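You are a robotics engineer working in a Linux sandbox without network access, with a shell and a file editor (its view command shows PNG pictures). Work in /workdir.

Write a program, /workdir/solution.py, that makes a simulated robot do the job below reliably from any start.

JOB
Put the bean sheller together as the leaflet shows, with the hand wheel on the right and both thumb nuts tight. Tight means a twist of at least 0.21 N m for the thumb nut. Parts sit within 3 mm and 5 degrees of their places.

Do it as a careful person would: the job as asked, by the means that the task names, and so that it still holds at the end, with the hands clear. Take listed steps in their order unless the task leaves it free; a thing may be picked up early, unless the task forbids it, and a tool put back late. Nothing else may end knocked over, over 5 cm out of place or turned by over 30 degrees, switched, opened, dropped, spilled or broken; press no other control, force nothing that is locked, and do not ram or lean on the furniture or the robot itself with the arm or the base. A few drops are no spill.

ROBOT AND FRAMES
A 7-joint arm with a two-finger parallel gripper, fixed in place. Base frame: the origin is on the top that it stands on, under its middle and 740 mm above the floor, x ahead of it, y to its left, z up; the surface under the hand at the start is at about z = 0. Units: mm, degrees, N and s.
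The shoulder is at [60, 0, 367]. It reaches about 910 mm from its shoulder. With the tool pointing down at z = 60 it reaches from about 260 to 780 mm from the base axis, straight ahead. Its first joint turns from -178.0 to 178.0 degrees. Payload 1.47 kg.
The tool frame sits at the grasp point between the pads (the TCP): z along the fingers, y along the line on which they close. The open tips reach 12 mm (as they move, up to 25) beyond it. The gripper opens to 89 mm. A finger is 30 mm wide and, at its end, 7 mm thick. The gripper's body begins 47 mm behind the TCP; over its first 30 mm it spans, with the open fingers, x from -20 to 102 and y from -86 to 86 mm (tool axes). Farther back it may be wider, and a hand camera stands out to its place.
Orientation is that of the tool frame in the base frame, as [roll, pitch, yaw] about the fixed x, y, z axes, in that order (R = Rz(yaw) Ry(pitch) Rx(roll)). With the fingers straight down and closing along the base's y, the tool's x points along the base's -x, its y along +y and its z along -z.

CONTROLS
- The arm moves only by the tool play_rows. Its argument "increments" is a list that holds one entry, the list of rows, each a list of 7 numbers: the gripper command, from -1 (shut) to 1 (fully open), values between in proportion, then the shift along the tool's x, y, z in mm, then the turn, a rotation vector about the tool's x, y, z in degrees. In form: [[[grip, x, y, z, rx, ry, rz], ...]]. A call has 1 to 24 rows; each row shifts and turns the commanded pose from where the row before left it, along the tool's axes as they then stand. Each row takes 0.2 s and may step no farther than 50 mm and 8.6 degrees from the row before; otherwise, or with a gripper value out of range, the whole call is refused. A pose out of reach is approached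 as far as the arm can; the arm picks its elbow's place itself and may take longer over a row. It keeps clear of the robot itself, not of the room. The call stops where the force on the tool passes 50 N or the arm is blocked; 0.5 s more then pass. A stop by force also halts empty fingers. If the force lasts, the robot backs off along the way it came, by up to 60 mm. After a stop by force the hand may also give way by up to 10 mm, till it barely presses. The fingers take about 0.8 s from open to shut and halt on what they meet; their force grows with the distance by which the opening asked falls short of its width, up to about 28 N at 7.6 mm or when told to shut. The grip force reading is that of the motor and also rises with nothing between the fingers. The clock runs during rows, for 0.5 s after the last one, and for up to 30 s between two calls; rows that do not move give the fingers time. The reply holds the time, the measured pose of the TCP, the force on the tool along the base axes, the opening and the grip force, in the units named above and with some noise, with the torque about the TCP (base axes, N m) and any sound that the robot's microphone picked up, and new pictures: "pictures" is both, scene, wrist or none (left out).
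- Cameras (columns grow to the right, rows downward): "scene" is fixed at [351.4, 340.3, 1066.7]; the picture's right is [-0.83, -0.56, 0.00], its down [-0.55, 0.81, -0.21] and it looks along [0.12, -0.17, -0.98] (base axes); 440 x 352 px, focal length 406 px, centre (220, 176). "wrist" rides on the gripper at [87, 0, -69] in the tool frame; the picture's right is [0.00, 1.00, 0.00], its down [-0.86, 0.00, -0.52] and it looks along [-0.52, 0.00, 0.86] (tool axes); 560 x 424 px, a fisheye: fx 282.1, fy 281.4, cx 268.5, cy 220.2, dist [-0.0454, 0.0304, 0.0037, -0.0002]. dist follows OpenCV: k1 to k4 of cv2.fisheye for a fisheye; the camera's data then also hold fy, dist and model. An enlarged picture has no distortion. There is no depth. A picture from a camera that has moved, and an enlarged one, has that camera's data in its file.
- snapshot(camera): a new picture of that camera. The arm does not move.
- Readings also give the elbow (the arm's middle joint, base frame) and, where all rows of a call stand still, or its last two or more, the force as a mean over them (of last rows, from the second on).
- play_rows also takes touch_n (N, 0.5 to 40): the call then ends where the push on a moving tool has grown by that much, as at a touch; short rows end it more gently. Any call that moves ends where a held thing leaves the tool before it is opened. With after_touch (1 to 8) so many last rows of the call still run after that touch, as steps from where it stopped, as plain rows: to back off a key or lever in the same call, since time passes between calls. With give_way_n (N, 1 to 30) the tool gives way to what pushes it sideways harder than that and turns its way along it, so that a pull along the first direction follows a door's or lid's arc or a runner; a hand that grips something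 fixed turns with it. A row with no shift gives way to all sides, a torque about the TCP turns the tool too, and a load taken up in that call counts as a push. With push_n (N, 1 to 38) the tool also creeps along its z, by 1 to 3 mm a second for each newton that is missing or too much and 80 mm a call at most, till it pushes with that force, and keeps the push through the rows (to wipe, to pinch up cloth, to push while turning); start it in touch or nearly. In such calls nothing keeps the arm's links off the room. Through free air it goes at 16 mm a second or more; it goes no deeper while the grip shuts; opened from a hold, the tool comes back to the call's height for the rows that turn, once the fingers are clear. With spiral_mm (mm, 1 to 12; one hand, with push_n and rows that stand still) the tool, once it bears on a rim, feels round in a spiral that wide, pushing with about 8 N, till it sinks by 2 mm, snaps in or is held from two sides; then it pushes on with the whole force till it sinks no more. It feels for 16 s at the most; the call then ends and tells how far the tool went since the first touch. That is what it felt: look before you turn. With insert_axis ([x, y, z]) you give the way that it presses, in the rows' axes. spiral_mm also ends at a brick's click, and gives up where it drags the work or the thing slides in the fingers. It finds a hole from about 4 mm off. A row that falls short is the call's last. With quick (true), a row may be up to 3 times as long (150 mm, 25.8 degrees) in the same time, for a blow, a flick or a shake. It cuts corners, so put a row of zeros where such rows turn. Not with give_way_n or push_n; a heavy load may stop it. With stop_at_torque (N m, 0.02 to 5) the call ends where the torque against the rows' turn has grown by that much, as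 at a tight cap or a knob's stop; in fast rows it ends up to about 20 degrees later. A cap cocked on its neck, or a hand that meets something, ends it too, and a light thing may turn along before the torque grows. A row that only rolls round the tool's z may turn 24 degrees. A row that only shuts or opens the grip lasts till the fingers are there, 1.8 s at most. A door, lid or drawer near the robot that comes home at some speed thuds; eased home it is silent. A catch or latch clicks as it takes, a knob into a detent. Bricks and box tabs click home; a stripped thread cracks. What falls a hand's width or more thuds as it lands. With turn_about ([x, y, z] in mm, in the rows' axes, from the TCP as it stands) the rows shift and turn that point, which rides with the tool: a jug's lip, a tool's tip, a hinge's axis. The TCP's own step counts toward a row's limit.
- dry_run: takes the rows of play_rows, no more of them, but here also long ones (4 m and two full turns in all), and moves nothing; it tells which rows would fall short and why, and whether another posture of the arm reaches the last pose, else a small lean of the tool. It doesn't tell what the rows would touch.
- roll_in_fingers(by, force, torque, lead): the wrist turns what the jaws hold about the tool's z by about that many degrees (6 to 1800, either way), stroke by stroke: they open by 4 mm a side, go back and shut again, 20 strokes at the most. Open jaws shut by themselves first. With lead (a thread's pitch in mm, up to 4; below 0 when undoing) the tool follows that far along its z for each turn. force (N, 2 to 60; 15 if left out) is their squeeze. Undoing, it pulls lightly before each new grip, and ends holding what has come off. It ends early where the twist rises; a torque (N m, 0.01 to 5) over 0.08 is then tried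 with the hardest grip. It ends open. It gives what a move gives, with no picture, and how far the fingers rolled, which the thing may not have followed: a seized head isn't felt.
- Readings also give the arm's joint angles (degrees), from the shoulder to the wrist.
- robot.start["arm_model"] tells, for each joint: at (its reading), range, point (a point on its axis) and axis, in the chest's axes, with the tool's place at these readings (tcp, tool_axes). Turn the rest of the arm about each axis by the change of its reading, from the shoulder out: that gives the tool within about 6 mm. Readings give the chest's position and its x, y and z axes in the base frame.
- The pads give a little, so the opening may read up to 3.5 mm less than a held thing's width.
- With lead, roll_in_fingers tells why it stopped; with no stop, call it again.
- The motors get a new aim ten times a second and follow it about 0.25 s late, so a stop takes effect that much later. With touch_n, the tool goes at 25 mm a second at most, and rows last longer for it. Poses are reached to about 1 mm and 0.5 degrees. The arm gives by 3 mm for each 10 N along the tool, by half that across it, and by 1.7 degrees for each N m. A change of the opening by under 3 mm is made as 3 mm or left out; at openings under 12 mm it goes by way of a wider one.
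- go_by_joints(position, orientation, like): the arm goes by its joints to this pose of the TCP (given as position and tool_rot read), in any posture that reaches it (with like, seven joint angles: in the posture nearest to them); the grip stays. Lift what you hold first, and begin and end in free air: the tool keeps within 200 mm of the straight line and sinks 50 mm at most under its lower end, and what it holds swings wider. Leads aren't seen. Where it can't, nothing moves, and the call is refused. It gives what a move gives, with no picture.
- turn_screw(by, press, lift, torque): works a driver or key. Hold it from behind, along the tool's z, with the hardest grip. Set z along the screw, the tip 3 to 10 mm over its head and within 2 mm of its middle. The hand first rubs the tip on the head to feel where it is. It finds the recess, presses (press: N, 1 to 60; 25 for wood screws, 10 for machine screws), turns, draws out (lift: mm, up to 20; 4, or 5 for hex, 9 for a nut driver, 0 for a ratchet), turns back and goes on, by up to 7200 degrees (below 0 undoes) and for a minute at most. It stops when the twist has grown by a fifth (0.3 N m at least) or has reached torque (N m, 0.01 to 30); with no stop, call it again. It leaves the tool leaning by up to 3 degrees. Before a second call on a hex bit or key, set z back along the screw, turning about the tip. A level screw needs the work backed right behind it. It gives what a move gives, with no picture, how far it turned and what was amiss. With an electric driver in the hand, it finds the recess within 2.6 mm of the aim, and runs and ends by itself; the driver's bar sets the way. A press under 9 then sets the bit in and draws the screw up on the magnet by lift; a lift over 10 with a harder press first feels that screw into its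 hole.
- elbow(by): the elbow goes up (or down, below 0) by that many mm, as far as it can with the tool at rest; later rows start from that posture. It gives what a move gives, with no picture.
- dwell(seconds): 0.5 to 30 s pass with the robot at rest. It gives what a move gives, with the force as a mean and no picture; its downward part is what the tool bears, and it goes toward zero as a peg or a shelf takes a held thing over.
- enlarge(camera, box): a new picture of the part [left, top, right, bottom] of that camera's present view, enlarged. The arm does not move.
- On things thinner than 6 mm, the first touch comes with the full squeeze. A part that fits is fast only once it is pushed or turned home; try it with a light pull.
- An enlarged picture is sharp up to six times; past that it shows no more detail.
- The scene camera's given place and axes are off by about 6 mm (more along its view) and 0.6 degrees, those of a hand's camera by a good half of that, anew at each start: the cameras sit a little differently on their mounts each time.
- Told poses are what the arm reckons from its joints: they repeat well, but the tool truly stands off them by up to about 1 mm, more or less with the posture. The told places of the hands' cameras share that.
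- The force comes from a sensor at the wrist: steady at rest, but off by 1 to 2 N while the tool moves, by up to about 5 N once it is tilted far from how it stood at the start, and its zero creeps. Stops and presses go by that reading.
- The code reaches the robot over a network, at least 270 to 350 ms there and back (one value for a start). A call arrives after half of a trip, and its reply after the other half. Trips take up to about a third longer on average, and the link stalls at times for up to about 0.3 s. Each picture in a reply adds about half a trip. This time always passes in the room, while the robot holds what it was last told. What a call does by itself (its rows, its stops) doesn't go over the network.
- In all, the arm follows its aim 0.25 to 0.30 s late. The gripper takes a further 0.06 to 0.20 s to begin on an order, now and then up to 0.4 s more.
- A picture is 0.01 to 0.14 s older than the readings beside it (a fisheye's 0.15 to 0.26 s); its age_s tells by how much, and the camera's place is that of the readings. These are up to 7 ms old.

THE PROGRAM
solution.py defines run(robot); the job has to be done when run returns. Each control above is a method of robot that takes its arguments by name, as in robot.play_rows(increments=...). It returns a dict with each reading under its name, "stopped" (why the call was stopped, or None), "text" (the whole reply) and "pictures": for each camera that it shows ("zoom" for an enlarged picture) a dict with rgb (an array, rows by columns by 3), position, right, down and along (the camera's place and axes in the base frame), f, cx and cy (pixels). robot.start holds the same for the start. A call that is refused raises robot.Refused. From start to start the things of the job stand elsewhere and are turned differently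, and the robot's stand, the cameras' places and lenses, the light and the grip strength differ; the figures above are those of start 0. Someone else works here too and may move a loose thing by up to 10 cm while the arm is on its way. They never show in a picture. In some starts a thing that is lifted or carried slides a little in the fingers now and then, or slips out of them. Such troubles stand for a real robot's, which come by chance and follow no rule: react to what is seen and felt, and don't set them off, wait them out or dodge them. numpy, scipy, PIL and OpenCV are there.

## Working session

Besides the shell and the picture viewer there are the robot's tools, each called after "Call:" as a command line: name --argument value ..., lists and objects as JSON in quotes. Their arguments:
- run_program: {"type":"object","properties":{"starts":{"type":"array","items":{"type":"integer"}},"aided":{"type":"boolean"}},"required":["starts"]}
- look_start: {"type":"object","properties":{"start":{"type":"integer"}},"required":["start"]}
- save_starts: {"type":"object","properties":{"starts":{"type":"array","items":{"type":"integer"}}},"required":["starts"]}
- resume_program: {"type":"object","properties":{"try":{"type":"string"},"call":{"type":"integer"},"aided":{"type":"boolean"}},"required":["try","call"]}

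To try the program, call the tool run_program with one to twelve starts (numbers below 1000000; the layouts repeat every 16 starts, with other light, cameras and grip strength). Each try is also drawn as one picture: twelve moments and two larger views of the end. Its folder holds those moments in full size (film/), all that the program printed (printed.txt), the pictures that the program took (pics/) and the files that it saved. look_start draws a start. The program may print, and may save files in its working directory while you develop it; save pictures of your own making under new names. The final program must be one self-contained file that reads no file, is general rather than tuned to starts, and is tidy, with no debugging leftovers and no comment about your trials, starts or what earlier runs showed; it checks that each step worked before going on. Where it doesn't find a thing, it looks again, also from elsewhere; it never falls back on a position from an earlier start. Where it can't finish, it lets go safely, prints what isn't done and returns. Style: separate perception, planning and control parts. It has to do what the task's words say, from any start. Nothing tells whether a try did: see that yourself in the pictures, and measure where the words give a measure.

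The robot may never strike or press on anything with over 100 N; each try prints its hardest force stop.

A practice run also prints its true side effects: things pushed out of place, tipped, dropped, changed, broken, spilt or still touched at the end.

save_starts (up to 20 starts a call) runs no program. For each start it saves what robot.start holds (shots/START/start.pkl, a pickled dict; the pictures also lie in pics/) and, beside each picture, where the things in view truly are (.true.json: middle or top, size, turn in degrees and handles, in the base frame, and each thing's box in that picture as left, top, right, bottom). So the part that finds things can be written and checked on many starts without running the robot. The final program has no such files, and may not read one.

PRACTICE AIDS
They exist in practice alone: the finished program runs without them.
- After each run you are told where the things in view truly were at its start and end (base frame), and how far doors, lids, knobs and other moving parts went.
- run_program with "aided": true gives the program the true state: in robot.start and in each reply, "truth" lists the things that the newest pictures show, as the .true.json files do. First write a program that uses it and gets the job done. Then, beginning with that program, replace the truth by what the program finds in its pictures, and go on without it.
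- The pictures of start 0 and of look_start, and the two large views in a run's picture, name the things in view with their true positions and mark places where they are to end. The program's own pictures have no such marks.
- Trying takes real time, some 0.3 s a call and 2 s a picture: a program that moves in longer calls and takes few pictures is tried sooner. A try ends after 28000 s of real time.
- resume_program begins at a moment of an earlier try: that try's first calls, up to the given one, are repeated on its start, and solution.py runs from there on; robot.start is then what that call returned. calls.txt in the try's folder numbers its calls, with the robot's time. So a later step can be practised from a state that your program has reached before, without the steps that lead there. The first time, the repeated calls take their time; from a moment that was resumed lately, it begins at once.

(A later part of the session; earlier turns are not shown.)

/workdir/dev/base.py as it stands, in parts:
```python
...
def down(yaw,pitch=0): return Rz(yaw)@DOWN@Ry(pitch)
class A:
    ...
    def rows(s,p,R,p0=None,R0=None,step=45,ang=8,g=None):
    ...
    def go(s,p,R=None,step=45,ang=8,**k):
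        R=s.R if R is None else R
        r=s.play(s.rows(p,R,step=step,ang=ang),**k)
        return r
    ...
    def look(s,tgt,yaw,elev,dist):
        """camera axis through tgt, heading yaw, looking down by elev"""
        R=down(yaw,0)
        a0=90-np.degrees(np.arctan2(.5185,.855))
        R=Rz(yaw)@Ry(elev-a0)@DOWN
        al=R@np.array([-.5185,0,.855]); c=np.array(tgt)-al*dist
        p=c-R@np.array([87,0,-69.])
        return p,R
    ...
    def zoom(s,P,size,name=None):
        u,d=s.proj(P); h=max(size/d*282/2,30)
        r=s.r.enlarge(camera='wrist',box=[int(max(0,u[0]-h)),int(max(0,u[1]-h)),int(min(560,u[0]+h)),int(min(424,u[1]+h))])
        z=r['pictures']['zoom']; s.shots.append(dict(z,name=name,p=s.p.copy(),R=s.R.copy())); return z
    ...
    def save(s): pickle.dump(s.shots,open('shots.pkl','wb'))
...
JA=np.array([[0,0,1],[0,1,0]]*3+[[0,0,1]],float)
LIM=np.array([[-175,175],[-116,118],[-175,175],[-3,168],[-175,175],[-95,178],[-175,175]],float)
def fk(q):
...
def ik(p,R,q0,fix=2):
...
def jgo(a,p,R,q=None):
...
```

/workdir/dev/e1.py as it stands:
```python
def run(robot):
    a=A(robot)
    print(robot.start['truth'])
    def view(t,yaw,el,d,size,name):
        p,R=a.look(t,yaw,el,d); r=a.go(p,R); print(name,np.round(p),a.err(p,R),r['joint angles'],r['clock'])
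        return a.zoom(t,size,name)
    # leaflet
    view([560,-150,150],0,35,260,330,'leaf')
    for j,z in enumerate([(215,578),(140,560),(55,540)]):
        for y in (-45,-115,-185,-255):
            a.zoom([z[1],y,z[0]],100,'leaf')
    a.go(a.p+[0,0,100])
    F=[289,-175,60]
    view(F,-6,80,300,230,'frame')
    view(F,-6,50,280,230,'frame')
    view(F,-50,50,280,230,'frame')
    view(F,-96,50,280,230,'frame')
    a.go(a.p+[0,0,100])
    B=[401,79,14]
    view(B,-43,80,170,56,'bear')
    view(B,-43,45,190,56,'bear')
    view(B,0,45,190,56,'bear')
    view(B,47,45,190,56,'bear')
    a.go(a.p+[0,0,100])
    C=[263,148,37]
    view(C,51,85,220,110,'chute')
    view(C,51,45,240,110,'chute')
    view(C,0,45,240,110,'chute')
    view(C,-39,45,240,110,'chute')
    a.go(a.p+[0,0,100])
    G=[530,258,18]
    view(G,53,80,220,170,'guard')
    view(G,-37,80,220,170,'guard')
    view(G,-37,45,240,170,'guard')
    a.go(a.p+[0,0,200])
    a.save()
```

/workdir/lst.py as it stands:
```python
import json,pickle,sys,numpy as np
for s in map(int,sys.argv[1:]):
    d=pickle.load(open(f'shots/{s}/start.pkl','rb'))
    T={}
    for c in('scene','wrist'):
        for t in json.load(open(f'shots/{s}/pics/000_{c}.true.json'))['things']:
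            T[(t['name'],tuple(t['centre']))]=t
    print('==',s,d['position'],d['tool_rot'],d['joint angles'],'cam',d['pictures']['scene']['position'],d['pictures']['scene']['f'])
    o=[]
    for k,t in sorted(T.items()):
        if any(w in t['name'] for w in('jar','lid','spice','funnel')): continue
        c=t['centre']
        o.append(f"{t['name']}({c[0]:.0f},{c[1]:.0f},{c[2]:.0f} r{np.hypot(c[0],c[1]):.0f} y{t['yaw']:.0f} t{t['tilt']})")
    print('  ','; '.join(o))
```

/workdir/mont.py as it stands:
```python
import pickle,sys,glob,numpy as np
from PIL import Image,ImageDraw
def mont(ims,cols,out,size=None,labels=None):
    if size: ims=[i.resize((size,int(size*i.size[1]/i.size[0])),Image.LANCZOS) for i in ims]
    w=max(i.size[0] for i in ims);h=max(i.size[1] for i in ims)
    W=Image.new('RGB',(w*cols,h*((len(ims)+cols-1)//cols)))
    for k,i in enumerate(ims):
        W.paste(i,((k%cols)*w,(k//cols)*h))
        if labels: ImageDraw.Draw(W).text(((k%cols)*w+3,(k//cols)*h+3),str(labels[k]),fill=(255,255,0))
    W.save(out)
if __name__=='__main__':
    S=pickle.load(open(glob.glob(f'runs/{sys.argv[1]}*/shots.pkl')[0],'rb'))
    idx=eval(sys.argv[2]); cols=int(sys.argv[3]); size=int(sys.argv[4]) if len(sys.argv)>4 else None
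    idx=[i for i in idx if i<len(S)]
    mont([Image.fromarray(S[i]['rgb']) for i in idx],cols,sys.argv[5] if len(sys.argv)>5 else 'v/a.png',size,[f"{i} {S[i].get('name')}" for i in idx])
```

Call:
save_starts --starts '[16,17,24,33]'

```text
shots/16: start.pkl, pics/000_scene.true.json, pics/000_wrist.true.json
shots/17: start.pkl, pics/000_scene.true.json, pics/000_wrist.true.json
shots/24: start.pkl, pics/000_scene.true.json, pics/000_wrist.true.json
shots/33: start.pkl, pics/000_scene.true.json, pics/000_wrist.true.json
```

```bash
cd /workdir; python3 lst.py 0 16 1 17 33 8 24| cut -c1-420; python3 -c "
from mont import *
f=sorted(glob.glob('runs/005_start14/pics/*.png'))[2:]
z=[p for p in f if 'zoom' in p];w=[p for p in f if 'wrist' in p]
mont([Image.open(p).point(lambda v:255*(v/255)**.6) for p in z+w],5,'v/a.png',384)"
```

```text
== 0 [324.7, -230.2, 323.8] [-180.0, 0.0, -180.0] [-53.1, -23.3, 10.9, 139.9, 4.8, 63.2, 134.7] cam [ 351.4  340.3 1066.7] 406.2
   drive roller(317,-58,36 r322 y-162 t7); feed chute(572,457,37 r732 y125 t0); finger guard(822,234,18 r855 y-138 t0); pressure roller(347,-124,36 r368 y-162 t6); roller bearing(429,160,14 r458 y96 t0); roller bearing(589,334,14 r677 y-30 t0); roller bearing(665,284,14 r723 y123 t0); roller bearing(695,324,14 r767 y43 t0); roller rest(335,-89,20 r347 y-162 t0); sheller frame(533,58,63 r536 y-47 t0); thumb nut(483,-2
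== 16 [458.8, -60.7, 311.6] [179.9, -0.1, 179.9] [-96.5, -52.7, 69.3, 127.9, 48.8, 81.5, 131.9] cam [ 365.6  333.1 1077.7] 413.6
   drive roller(317,-58,36 r322 y-162 t7); feed chute(572,457,37 r732 y125 t0); finger guard(822,234,18 r855 y-138 t0); pressure roller(347,-124,36 r368 y-162 t6); roller bearing(429,160,14 r458 y96 t0); roller bearing(589,334,14 r677 y-30 t0); roller bearing(665,284,14 r723 y123 t0); roller bearing(695,324,14 r767 y43 t0); roller rest(335,-89,20 r347 y-162 t0); sheller frame(534,58,63 r537 y-47 t0); sheller leaflet(
== 1 [294.6, 435.3, 314.5] [179.9, 0.0, -179.9] [54.9, 5.3, 7.0, 112.7, -0.7, 61.9, -117.9] cam [ 222.  -644.9  547.9] 197.7
   drive roller(266,-93,36 r282 y-78 t7); feed chute(212,584,37 r621 y102 t0); finger guard(344,484,18 r594 y31 t0); pressure roller(335,-70,36 r342 y-78 t6); roller bearing(147,248,14 r288 y61 t0); roller bearing(154,94,14 r180 y48 t0); roller bearing(192,432,14 r473 y-94 t0); roller bearing(328,618,14 r700 y-85 t0); sheller frame(316,246,63 r400 y-69 t0); sheller leaflet(526,169,133 r552 y-90 t0); thumb nut(323,34,
== 17 [530.8, 63.2, 259.8] [180.0, 0.1, 179.9] [-68.8, 39.9, 87.8, 119.2, -44.3, 66.7, -140.4] cam [-142.5  672.4  830.2] 407.0
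   drive roller(266,-93,36 r282 y-78 t7); feed chute(212,584,37 r621 y102 t0); finger guard(344,484,18 r594 y31 t0); pressure roller(335,-70,36 r342 y-78 t6); roller bearing(147,248,14 r288 y61 t0); roller bearing(192,432,14 r473 y-94 t0); roller bearing(328,618,14 r700 y-85 t0); roller rest(299,-78,20 r309 y-78 t0); sheller frame(316,246,63 r400 y-69 t0); sheller leaflet(526,169,133 r552 y-90 t0); thumb nut(323,34,9
== 33 [400.3, 352.3, 356.2] [-179.9, 0.0, -179.9] [40.0, 2.9, 6.1, 108.7, -0.4, 68.5, -133.8] cam [   9.3  417.6 1020.9] 410.1
   drive roller(266,-93,36 r282 y-78 t7); feed chute(212,584,37 r621 y102 t0); finger guard(344,484,18 r594 y31 t0); pressure roller(335,-70,36 r342 y-78 t6); roller bearing(147,248,14 r288 y61 t0); roller bearing(154,94,14 r180 y48 t0); roller bearing(192,432,14 r473 y-94 t0); roller bearing(328,618,14 r700 y-85 t0); sheller frame(316,246,63 r400 y-69 t0); sheller leaflet(526,169,133 r552 y-90 t0); thumb nut(323,34,
== 8 [460.9, 39.5, 277.0] [180.0, -0.1, 180.0] [84.3, -33.4, -71.6, 133.4, -35.7, 63.5, -146.2] cam [-102.1  554.4 1313.7] 483.6
   drive roller(190,-13,22 r190 y94 t34); feed chute(268,373,37 r459 y-129 t0); finger guard(417,484,18 r639 y-151 t0); pressure roller(314,-46,36 r317 y-93 t6); roller bearing(238,453,14 r512 y98 t0); roller bearing(303,613,14 r684 y-179 t0); roller bearing(408,576,14 r706 y69 t0); roller bearing(440,259,14 r511 y-116 t0); roller rest(278,-45,20 r282 y-93 t0); sheller frame(286,217,63 r359 y-6 t0); sheller leaflet(5
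== 24 [385.0, 291.4, 262.2] [-180.0, 0.0, 180.0] [36.3, -1.7, 5.6, 130.2, 0.2, 51.5, -138.3] cam [ 53.9 498.6 705.8] 165.7
   drive roller(190,-13,22 r190 y94 t34); feed chute(268,373,37 r459 y-129 t0); finger guard(417,484,18 r639 y-151 t0); pressure roller(314,-46,36 r317 y-93 t6); roller bearing(238,453,14 r512 y98 t0); roller bearing(303,613,14 r684 y-179 t0); roller bearing(408,576,14 r706 y69 t0); roller bearing(440,259,14 r511 y-116 t0); roller rest(278,-45,20 r282 y-93 t0); sheller frame(286,217,63 r359 y-6 t0); sheller leaflet(5
```

View /workdir/v/a.png

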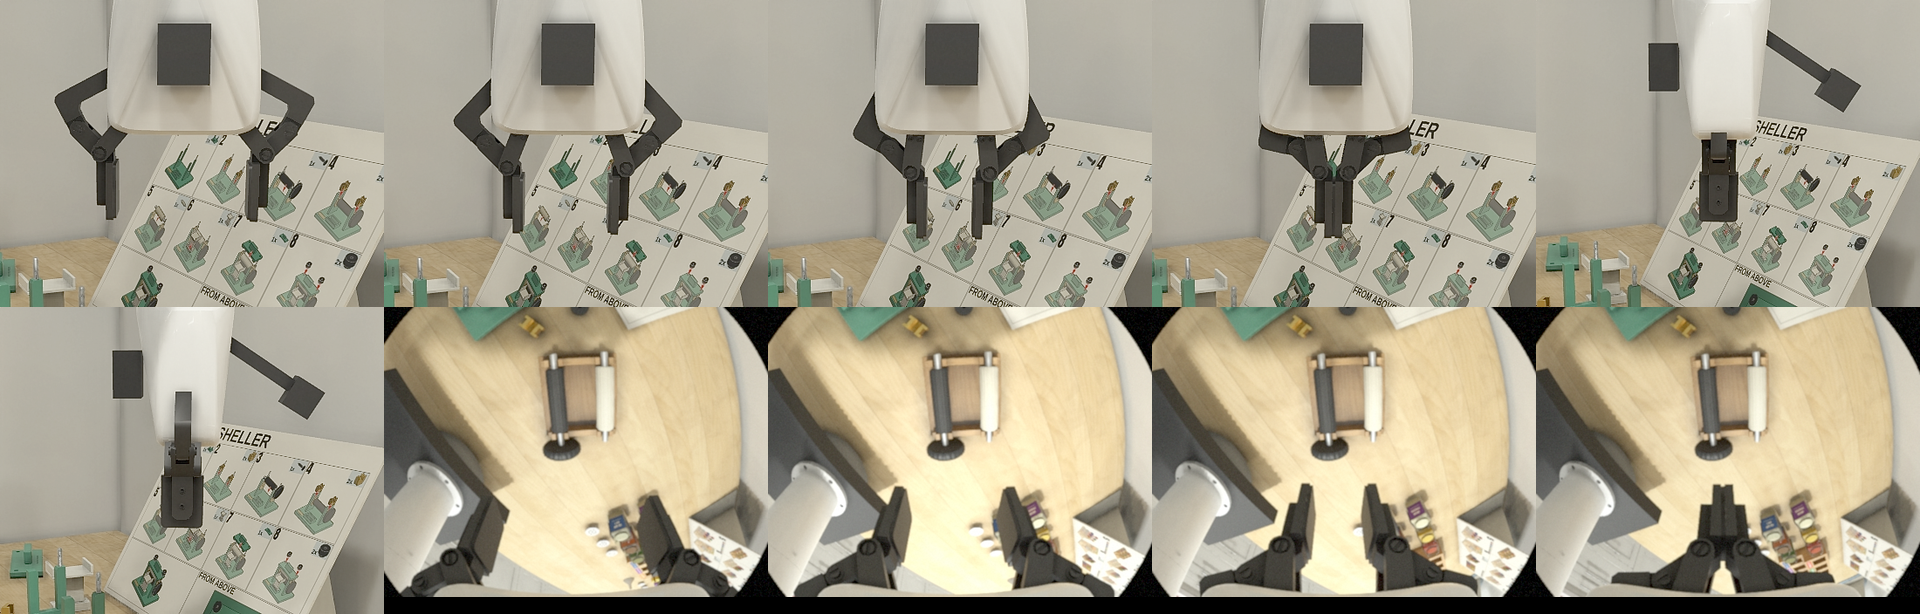

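```bash
cd /workdir; cat > o2.py <<'E'
import json,glob,numpy as np,cv2
from PIL import Image
from mont import mont
exec(open('dev/base.py').read())
f=[p for p in sorted(glob.glob('runs/005_start14/pics/*zoom.png'))]
ims=[]
for k,(i,yaw) in enumerate([(0,239),(2,239),(4,149)]):
    p=f[i];c=json.load(open(p[:-3]+'json'));im=(255*(np.array(Image.open(p))/255)**.6).astype(np.uint8)
    R=down(yaw);P=np.array([329.7,-30.5,250])
    # rectify onto tool plane
    s=3.0;a=np.arange(-110,115,1/s);b=np.arange(-150,40,1/s)
    Aa,B=np.meshgrid(a,b)
    X=P+(Aa[...,None]*(R[:,1] if k<2 else R[:,0]))+B[...,None]*R[:,2]
    v=(X-c['position'])@np.array([c['right'],c['down'],c['along']]).T
    o=cv2.remap(im,(c['cx']+c['f']*v[...,0]/v[...,2]).astype('f4'),(c['cy']+c['f']*v[...,1]/v[...,2]).astype('f4'),cv2.INTER_CUBIC)
    for x in range(-100,111,10):
        for z in range(-140,40,10): cv2.circle(o,(int((x+110)*s),int((z+150)*s)),2 if x%50==0 and z%50==0 else 1,(255,0,0) if x or z else (0,255,0),-1)
    ims.append(Image.fromarray(o))
mont(ims,3,'v/a.png')
E
python3 o2.py
```

```text
(no output)
```

View /workdir/v/a.png

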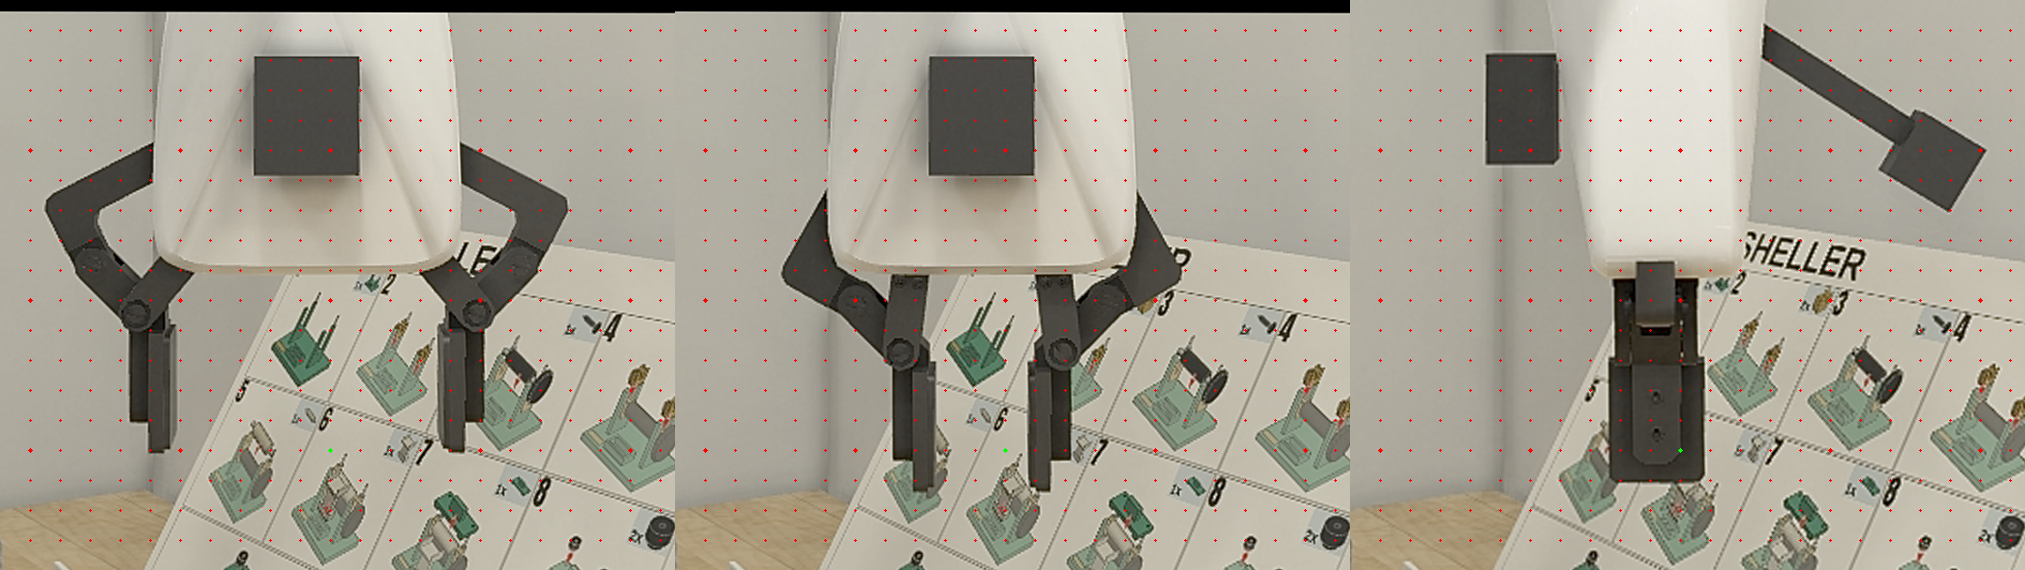

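```bash
cd /workdir; sed -i 's/\[-3,168\]/[-3,181]/' dev/base.py; cat > dev/e3.py <<'E'
def run(robot):
    a=A(robot)
    def dry(p,R):
        rv=Rot.from_matrix(a.R.T@R).as_rotvec(degrees=True)
        r=robot.dry_run(increments=[a.rows(p,R,step=20)[:24]]); print('  dry',p,r['text'], {k:v for k,v in r.items() if k not in('text','pictures')})
    jgo(a,[380,100,300],down(190))
    for r_ in (340,320,300,280,260):
        for z in (200,130,60):
            az=np.radians(20);p=np.array([60+(r_-60)*np.cos(az),(r_-60)*np.sin(az),z])
            R=down(200)
            q=ik(p,R,[20,0,0,150,0,60,0])
            if q is None: print('noik',r_,z);continue
            r=jgo(a,p,R,q)
    jgo(a,[380,100,300],down(190))
    dry([280,80,60],down(190)); dry([240,60,60],down(190))
    # flipped wrist
    for r_,z in ((340,200),(300,200),(300,130),(260,130),(260,60),(240,60)):
        az=np.radians(20);p=np.array([60+(r_-60)*np.cos(az),(r_-60)*np.sin(az),z]);R=down(290)
        q=ik(p,R,[20,10,0,130,170,-40,0],fix=4)
        if q is None: print('noik',r_,z);continue
        jgo(a,p,R,q)
E
cat dev/base.py dev/e3.py > solution.py
```

```text
(no output)
```

Call:
run_program --starts '[0]' --aided true

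```text
start 0: the program ran to its end; ended at 46 s after 24 calls; force stops 0; side effects: none; picture: runs/007_start0/film.png
truly, at the start (base frame, mm): sheller frame middle [533.0, 58.0, 63.0], turned -47.0 degrees; roller bearing middle [695.0, 324.0, 14.0], turned 43.0 degrees; roller bearing middle [589.0, 334.0, 14.0], turned -30.0 degrees; roller bearing middle [429.0, 160.0, 14.0], turned 96.0 degrees; roller bearing middle [665.0, 284.0, 14.0], turned 123.0 degrees; drive roller middle [317.0, -58.0, 36.0], turned -162.0 degrees; pressure roller middle [347.0, -124.0, 36.0], turned -162.0 degrees; feed chute middle [572.0, 457.0, 37.0], turned 125.0 degrees; finger guard middle [822.0, 234.0, 18.0], turned -138.0 degrees; thumb nut middle [524.0, -281.0, 9.0], turned -11.0 degrees; thumb nut middle [483.0, -226.0, 9.0], turned -27.0 degrees; roller rest middle [335.0, -89.0, 20.0], turned -162.0 degrees; onion powder jar middle [175.0, -354.0, 41.0], turned -128.0 degrees; celery salt jar middle [119.0, -297.0, 41.0], turned -138.0 degrees; bouillon jar middle [120.0, -409.0, 41.0], turned -133.0 degrees; allspice jar middle [64.0, -352.0, 41.0], turned -137.0 degrees
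truly, at the end (base frame, mm): sheller frame middle [533.0, 58.0, 63.0], turned -47.0 degrees; roller bearing middle [695.0, 324.0, 14.0], turned 43.0 degrees; roller bearing middle [589.0, 334.0, 14.0], turned -30.0 degrees; roller bearing middle [429.0, 160.0, 14.0], turned 96.0 degrees; roller bearing middle [665.0, 284.0, 14.0], turned 123.0 degrees; drive roller middle [317.0, -58.0, 36.0], turned -162.0 degrees; pressure roller middle [347.0, -124.0, 36.0], turned -162.0 degrees; feed chute middle [572.0, 457.0, 37.0], turned 125.0 degrees; finger guard middle [822.0, 234.0, 18.0], turned -138.0 degrees; thumb nut middle [524.0, -281.0, 9.0], turned -11.0 degrees; thumb nut middle [483.0, -226.0, 9.0], turned -27.0 degrees; roller rest middle [335.0, -89.0, 20.0], turned -162.0 degrees; jar sifter middle [60.0, -251.0, 8.0], turned -135.0 degrees; celery salt jar middle [119.0, -297.0, 41.0], turned -138.0 degrees
foot_top_z': [0.0, 28.0]}, {'name': 'roller bearing', 'centre': [589.0, 334.0, 14.0], 'size': [19.0, 34.0, 28.0], 'yaw': -30.0, 'tilt': 0, 'foot_top_z': [0.0, 28.0]}, {'name': 'roller bearing', 'centre': [429.0, 160.0, 14.0], 'size': [19.0, 34.0, 28.0], 'yaw': 96.0, 'tilt': 0, 'foot_top_z': [0.0, 28.0]}, {'name': 'roller bearing', 'centre': [665.0, 284.0, 14.0], 'size': [19.0, 34.0, 28.0], 'yaw': 123.0, 'tilt': 0, 'foot_top_z': [0.0, 28.0]}, {'name': 'drive roller', 'centre': [317.0, -58.0, 36.0], 'size': [160.0, 64.0, 64.0], 'yaw': -162.0, 'tilt': 7, 'foot_top_z': [0.0, 72.0]}, {'name': 'pressure roller', 'centre': [347.0, -124.0, 36.0], 'size': [144.0, 27.0, 27.0], 'yaw': -162.0, 'tilt': 6, 'foot_top_z': [21.0, 51.0]}, {'name': 'feed chute', 'centre': [572.0, 457.0, 37.0], 'size': [60.0, 44.0, 73.0], 'yaw': 125.0, 'tilt': 0, 'foot_top_z': [0.0, 73.0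]}, {'name': 'finger guard', 'centre': [822.0, 234.0, 18.0], 'size': [144.0, 55.0, 36.0], 'yaw': -138.0, 'tilt': 0, 'foot_top_z': [0.0, 36.0]}, {'name': 'thumb nut', 'centre': [524.0, -281.0, 9.0], 'size': [28.0, 28.0, 18.0], 'yaw': -11.0, 'tilt': 0, 'foot_top_z': [0.0, 18.0]}, {'name': 'thumb nut', 'centre': [483.0, -226.0, 9.0], 'size': [28.0, 28.0, 18.0], 'yaw': -27.0, 'tilt': 0, 'foot_top_z': [0.0, 18.0]}, {'name': 'roller rest', 'centre': [335.0, -89.0, 20.0], 'size': [140.0, 124.0, 39.0], 'yaw': -162.0, 'tilt': 0, 'foot_top_z': [0.0, 39.0]}, {'name': 'sheller leaflet', 'centre': [703.0, -79.0, 133.0], 'size': [420.0, 193.0, 265.0], 'yaw': -133.0, 'tilt': 0, 'foot_top_z': [0.0, 265.0]}]}
jgo [323.  96. 200.] [-36.   8.  60. 135. 170. -41. 101.] -> [-32.3, 7.3, 56.2, 135.2, 170.8, -41.3, 100.7] [-0.31  0.33 -0.4 ] [-0.07  0.19 -0.1 ] 35.4 None
jgo [286.  82. 200.] [-91.   7. 115. 144. 170. -40. 102.] -> [-85.0, 8.6, 110.2, 143.5, 167.9, -40.4, 104.8] [0.07 0.12 0.  ] [ 0.12  0.26 -0.1 ] 37.6 None
jgo [286.  82. 130.] [ -5.   9.  29. 146. 170. -27. 102.] -> [-5.8, 9.5, 29.0, 145.3, 170.0, -27.0, 101.9] [-0.13 -0.28  0.  ] [-0.01  0.32  0.  ] 40.3 None
jgo [248.  68. 130.] [-38.   5.  61. 154. 170. -24. 103.] -> [-34.4, 3.8, 56.5, 153.7, 172.9, -24.1, 98.5] [-0.14 -0.8  -0.1 ] [ 0.35 -0.09  0.1 ] 42.0 None
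jgo [248.  68.  60.] [ 18.  18.   6. 152. 170. -10. 103.] -> [15.8, 17.9, 9.3, 152.5, 164.5, -10.3, 110.0] [ 0.66 -0.2  -1.  ] [ 0.06  0.13 -0.2 ] 44.2 None
jgo [229.  62.  60.] [ 19.  16.   5. 156. 170.  -8. 104.] -> [17.8, 15.6, 8.0, 156.6, 164.8, -8.2, 110.8] [0.46 0.34 0.1 ] [ 0.  -0.  -0.1] 45.4 None
```

```bash
cd /workdir; cat runs/006*/printed.txt | cut -c1-600
```

```text
cat: 'runs/006*/printed.txt': No such file or directory
```

```bash
cd /workdir; sed -i '/print(robot.start/d' dev/e1.py; cat runs/007*/printed.txt | cut -c1-700 | grep -v "^truth" | grep -v "^\[{" | sed 's/truth.*//' | head -40
```

```text
jgo [380 100 300] [ 17. -25.   0. 145.  -0.  59.   7.] -> [15.5, -24.8, 1.7, 145.5, 0.7, 59.3, 6.6] [-0.3  0.   0.2] [-0.1  -0.02  0.2 ] 3.4 None
jgo [323.  96. 200.] [ 20. -26.   0. 165.  -0.  41.   0.] -> [18.5, -25.7, 1.8, 164.7, 1.2, 40.9, -0.8] [-0.01  0.43 -0.3 ] [ 0.03 -0.09 -0.1 ] 4.9 None
jgo [323.  96. 130.] [ 20. -10.   0. 167.   0.  22.   0.] -> [18.1, -9.5, 2.1, 167.4, 1.1, 22.1, -0.6] [-0.01 -0.07 -0.6 ] [-0.  -0.  -0.2] 6.4 None
jgo [323.  96.  60.] [ 20.  11.   0. 166.   0.   3.   0.] -> [18.5, 11.1, 0.9, 165.8, -2.3, 3.0, 1.8] [-0.21  0.33 -0.3 ] [ 0.03 -0.09 -0.2 ] 7.9 None
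jgo [304.  89. 200.] [ 20. -31.   0. 168.   0.  43.   0.] -> [19.8, -31.1, 0.2, 168.2, 0.2, 42.6, -0.1] [ 0.48 -0.13  0.1 ] [ 0.07 -0.19 -0.1 ] 9.8 None
jgo [304.  89. 130.] [ 20. -14.   0. 171.  -0.  22.   0.] -> [19.7, -13.5, 0.4, 171.2, 0.3, 22.3, -0.1] [0.18 0.37 0.  ] [ 0.03 -0.09 -0.1 ] 11.4 None
jgo [304.  89.  60.] [ 20.   9.   0. 169.  -0.   1.   0.] -> [19.6, 9.4, 0.3, 169.5, -0.1, 1.0, 0.2] [-0.02 -0.03 -0.2 ] [ 0.03 -0.09 -0.2 ] 12.9 None
jgo [286.  82. 200.] [ 20. -37.   0. 172.   0.  45.   0.] -> [19.3, -37.4, 0.9, 171.9, 0.8, 45.2, -0.4] [-0.63 -0.28  0.4 ] [ 0.07 -0.19 -0.2 ] 15.0 None
jgo [286.  82. 130.] [ 20. -18.   0. 175.   0.  23.   0.] -> [19.2, -18.1, 1.1, 175.1, 1.0, 23.0, -0.5] [0.37 0.02 0.2 ] [ 0.03 -0.09 -0.1 ] 16.5 None
jgo [286.  82.  60.] [ 20.   8.   0. 173.   0.  -1.   0.] -> [19.4, 7.6, 0.3, 173.2, -0.7, -0.8, 0.5] [-0.23 -0.28  0.2 ] [-0.  -0.  -0.2] 18.1 None
jgo [267.  75. 200.] [ 20. -44.   0. 175.   0.  49.   0.] -> [20.0, -43.9, 0.1, 175.3, 0.1, 48.3, 0.1] [-0.13  0.16 -0.4 ] [ 0.07 -0.19 -0.1 ] 20.2 None
jgo [267.  75. 130.] [ 20. -23.   0. 179.  -0.  24.   0.] -> [20.0, -23.4, 0.2, 179.1, 0.3, 24.3, 0.0] [-0.53  0.06 -0.1 ] [-0.  -0.  -0.1] 21.8 None
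jgo [267.  75.  60.] [ 20.   6.   0. 177.  -0.  -3.   0.] -> [19.4, 6.0, 0.8, 176.8, 0.7, -2.9, -0.4] [-0.43 -0.24  0.2 ] [ 0.03 -0.09 -0.2 ] 23.4 None
jgo [248.  68. 200.] [ 20. -51.   0. 178.   0.  53.  -0.] -> [19.4, -51.8, 0.9, 178.5, 0.9, 53.0, -0.4] [-0.14  0.3   0.1 ] [ 0.07 -0.19 -0.1 ] 25.7 None
noik 260 130
jgo [248.  68.  60.] [ 20.   5.   0. 180.  -0.  -5.   0.] -> [18.8, 5.0, 1.4, 180.3, 0.8, -5.3, -0.4] [-0.44 -0.1  -0.5 ] [ 0.03 -0.09 -0.2 ] 28.0 None
jgo [380 100 300] [ 17. -25.   0. 145.  -0.  59.   7.] -> [16.1, -24.8, 1.0, 145.4, 0.7, 59.3, 6.8] [0.1 0.2 0.7] [ 0.2   0.03 -0.1 ] 30.3 None
  dry [280, 80, 60] every row is in reach {'stopped': None, 'every row is in reach': '', '
  dry [240, 60, 60] every row is in reach {'stopped': None, 'every row is in reach': '', '
jgo [323.  96. 200.] [-36.   8.  60. 135. 170. -41. 101.] -> [-32.3, 7.3, 56.2, 135.2, 170.8, -41.3, 100.7] [-0.31  0.33 -0.4 ] [-0.07  0.19 -0.1 ] 35.4 None
jgo [286.  82. 200.] [-91.   7. 115. 144. 170. -40. 102.] -> [-85.0, 8.6, 110.2, 143.5, 167.9, -40.4, 104.8] [0.07 0.12 0.  ] [ 0.12  0.26 -0.1 ] 37.6 None
jgo [286.  82. 130.] [ -5.   9.  29. 146. 170. -27. 102.] -> [-5.8, 9.5, 29.0, 145.3, 170.0, -27.0, 101.9] [-0.13 -0.28  0.  ] [-0.01  0.32  0.  ] 40.3 None
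jgo [248.  68. 130.] [-38.   5.  61. 154. 170. -24. 103.] -> [-34.4, 3.8, 56.5, 153.7, 172.9, -24.1, 98.5] [-0.14 -0.8  -0.1 ] [ 0.35 -0.09  0.1 ] 42.0 None
jgo [248.  68.  60.] [ 18.  18.   6. 152. 170. -10. 103.] -> [15.8, 17.9, 9.3, 152.5, 164.5, -10.3, 110.0] [ 0.66 -0.2  -1.  ] [ 0.06  0.13 -0.2 ] 44.2 None
jgo [229.  62.  60.] [ 19.  16.   5. 156. 170.  -8. 104.] -> [17.8, 15.6, 8.0, 156.6, 164.8, -8.2, 110.8] [0.46 0.34 0.1 ] [ 0.  -0.  -0.1] 45.4 None
```

```bash
cd /workdir; cat > dev/e2.py <<'E'
def run(robot):
    a=A(robot)
    def view(t,yaw,el,d,size,name):
        p,R=a.look(t,yaw,el,d); 
        if jgo(a,p,R): return a.zoom(t,size,name)
    jgo(a,[400,0,300],down(180))
    D=[320,-13,36]
    view(D,153,80,260,190,'drive'); view(D,153,55,260,190,'drive');
    a.zoom([290,-72,36],80,'drive');a.zoom([350,46,36],80,'drive')
    view(D,-117,70,260,190,'drive');view(D,63,70,260,190,'drive')
    D=[388,-38,36]
    view(D,153,80,260,190,'press')
    a.go(a.p+[0,0,100])
    jgo(a,[400,100,300],down(180))
    view([428,106,9],120,80,200,50,'nut');view([428,106,9],100,45,220,50,'nut')
    a.go(a.p+[0,0,150])
    jgo(a,[400,350,300],down(180))
    view([403,409,37],173,45,240,110,'chute');view([403,409,37],173,28,240,110,'chute');view([403,409,37],263,30,240,110,'chute')
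    a.go(a.p+[0,0,150])
    G=[421,654,18]
    view(G,-20,45,240,170,'guard');view(G,-110,35,240,100,'guard');view(G,160,35,240,170,'guard')
    a.go(a.p+[0,0,200])
    F=[322,250,60]
    view(F,180,80,300,230,'frame');view(F,180,60,300,230,'frame');view(F,-90,50,300,230,'frame');
    for dy in (-60,60):
        a.zoom([340,250+dy,95],90,'post')
    view(F,130,55,300,230,'frame')
    for dy in (-60,60):
        a.zoom([340,250+dy,95],90,'post')
    a.save()
E
cat dev/base.py dev/e2.py > solution.py
```

```text
(no output)
```

Call:
run_program --starts '[14]' --aided true

```text
start 14: the program ran to its end; ended at 57 s after 37 calls; force stops 0; side effects: none; picture: runs/008_start14/film.png
truly, at the start (base frame, mm): sheller frame middle [322.0, 250.0, 63.0], turned -90.0 degrees; roller bearing middle [296.0, 404.0, 14.0], turned 49.0 degrees; roller bearing middle [437.0, 254.0, 14.0], turned 126.0 degrees; roller bearing middle [351.0, 115.0, 14.0], turned -163.0 degrees; roller bearing middle [208.0, 350.0, 14.0], turned -147.0 degrees; drive roller middle [320.0, -13.0, 36.0], turned -117.0 degrees; pressure roller middle [388.0, -38.0, 36.0], turned -117.0 degrees; feed chute middle [403.0, 409.0, 37.0], turned -7.0 degrees; finger guard middle [421.0, 654.0, 18.0], turned 70.0 degrees; thumb nut middle [443.0, 197.0, 9.0], turned 114.0 degrees; thumb nut middle [428.0, 106.0, 9.0], turned 148.0 degrees; sheller leaflet middle [576.0, 250.0, 133.0], turned -90.0 degrees
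truly, at the end (base frame, mm): sheller frame middle [322.0, 250.0, 63.0], turned -90.0 degrees; roller bearing middle [296.0, 404.0, 14.0], turned 49.0 degrees; roller bearing middle [437.0, 254.0, 14.0], turned 126.0 degrees; roller bearing middle [351.0, 115.0, 14.0], turned -163.0 degrees; roller bearing middle [208.0, 350.0, 14.0], turned -147.0 degrees; drive roller middle [320.0, -13.0, 36.0], turned -117.0 degrees; pressure roller middle [388.0, -38.0, 36.0], turned -117.0 degrees; feed chute middle [403.0, 409.0, 37.0], turned -7.0 degrees; finger guard middle [421.0, 654.0, 18.0], turned 70.0 degrees; thumb nut middle [443.0, 197.0, 9.0], turned 114.0 degrees; thumb nut middle [428.0, 106.0, 9.0], turned 148.0 degrees; sheller leaflet middle [604.0, 249.0, 133.0], turned -90.0 degrees; roller rest middle [355.0, -22.0, 20.0], turned -117.0 degrees
300] [ -0. -24.   0. 145.   0.  59.   0.] -> [1.8, -23.6, -2.0, 144.6, -0.6, 59.1, 0.6] [-0.2 -0.8  0. ] [ 0.3  0.1 -0.3] 3.4 None
no ik [310.23661651  -8.02530764 196.20803625]
jgo [371. -39. 186.] [ -8. -13.   0. 156.   2.  40.  18.] -> [-4.8, -12.7, -3.1, 155.8, 0.8, 40.8, 18.7] [-0.58  0.03 -0.13] [ 0.06  0.34 -0.09] 4.9 None
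jgo [328.   2. 196.] [ -5. -31.   0. 171.  17.  38. -82.] -> [-4.5, -31.5, -0.8, 170.7, 16.2, 37.6, -80.9] [-0.13  0.13  0.22] [-0.16 -0.03  0.08] 9.7 None
jgo [312. -28. 196.] [  1. -27.   0. 165. -14.  47. 127.] -> [-1.5, -26.8, 2.1, 165.4, -12.0, 47.2, 125.9] [ 0.13  0.07 -0.18] [ 0.25 -0.02  0.08] 15.4 None
jgo [378. -33. 196.] [ -7. -25.   0. 173. -30.  14.  48.] -> [-7.3, -25.2, 0.5, 172.6, -29.2, 14.4, 47.2] [ 0.36  0.23 -0.71] [-0.02  0.16  0.16] 18.6 None
jgo [400 100 300] [ 16. -21.   0. 142.  -0.  58.  16.] -> [16.2, -20.4, 0.3, 141.9, -0.1, 58.9, 16.3] [-0.2  0.3  0.3] [-0.3  0.2  0.3] 22.3 None
jgo [417. 125. 110.] [ 25.  12.   0. 146. -47.  29. 129.] -> [22.1, 11.6, 3.2, 145.7, -48.3, 29.8, 129.2] [-0.31  0.49 -0.12] [ 0.03  0.02 -0.1 ] 25.7 None
jgo [437.  52. 118.] [  4.  10.   0. 145.  29.  29.  58.] -> [4.3, 10.3, -0.4, 144.9, 29.1, 29.3, 57.8] [-0.09  0.2  -0.14] [ 0.05 -0.09  0.08] 28.8 None
jgo [400 350 300] [ 46.   5.   0. 116.   0.  59.  46.] -> [43.1, 5.0, 2.9, 115.7, -0.4, 59.3, 46.4] [-0.5  0.7 -0.3] [-0.1 -0.1 -0.1] 33.2 None
jgo [471. 401. 160.] [41. 38.  0. 90. 12. 61. 41.] -> [39.8, 38.1, 1.0, 90.3, 10.8, 61.5, 41.9] [ 0.24 -0.12 -0.68] [-0.19  0.06 -0.15] 35.0 None
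jgo [504. 397. 135.] [34. 59.  0. 59. 20. 86. 35.] -> [35.4, 52.2, 0.1, 68.5, 19.1, 77.7, 36.1] [ 0.52 10.21 14.72] [ 1.26 -5.57 -1.34] 37.2 None
no ik [414.98751256 506.63045512 138.37449076]
no ik [356.3732658  677.52220759 141.37862285]
no ik [451.49245373 737.7773281  127.56168656]
no ik [504.7773281  623.50754627 127.56168656]
jgo [318. 250. 260.] [ 51. -25.   0. 157. -28.  37.  71.] -> [48.9, -24.8, 1.7, 157.3, -26.6, 36.8, 70.6] [-0.09 -0.6   0.3 ] [ 0.    0.03 -0.1 ] 44.8 None
jgo [386. 250. 249.] [ 38.  -6.   0. 137.  -1.  47.  38.] -> [38.0, -5.5, -0.3, 137.0, -1.2, 47.7, 38.4] [ 0.4  -0.5   0.07] [-0.2   0.03  0.1 ] 47.2 None
jgo [322. 346. 235.] [ 55.   5.   0. 125.  -6.  57. -31.] -> [45.9, 5.5, 9.5, 125.3, -7.1, 56.8, -30.6] [ 0.1  -0.12 -0.06] [-0.13  0.1   0.18] 50.3 None
jgo [374. 188. 243.] [ 29. -12.   0. 145.   5.  48.  76.] -> [28.2, -12.3, 0.9, 144.9, 5.3, 48.3, 75.5] [ 0.42  0.13 -0.19] [ 0.1   0.09 -0.1 ] 55.2 None
```

```bash
cd /workdir; python3 mont.py 008 "range(0,12)" 4 480 v/a.png;  python3 mont.py 008 "range(12,24)" 4 480 v/b.png
```

```text
(no output)
```

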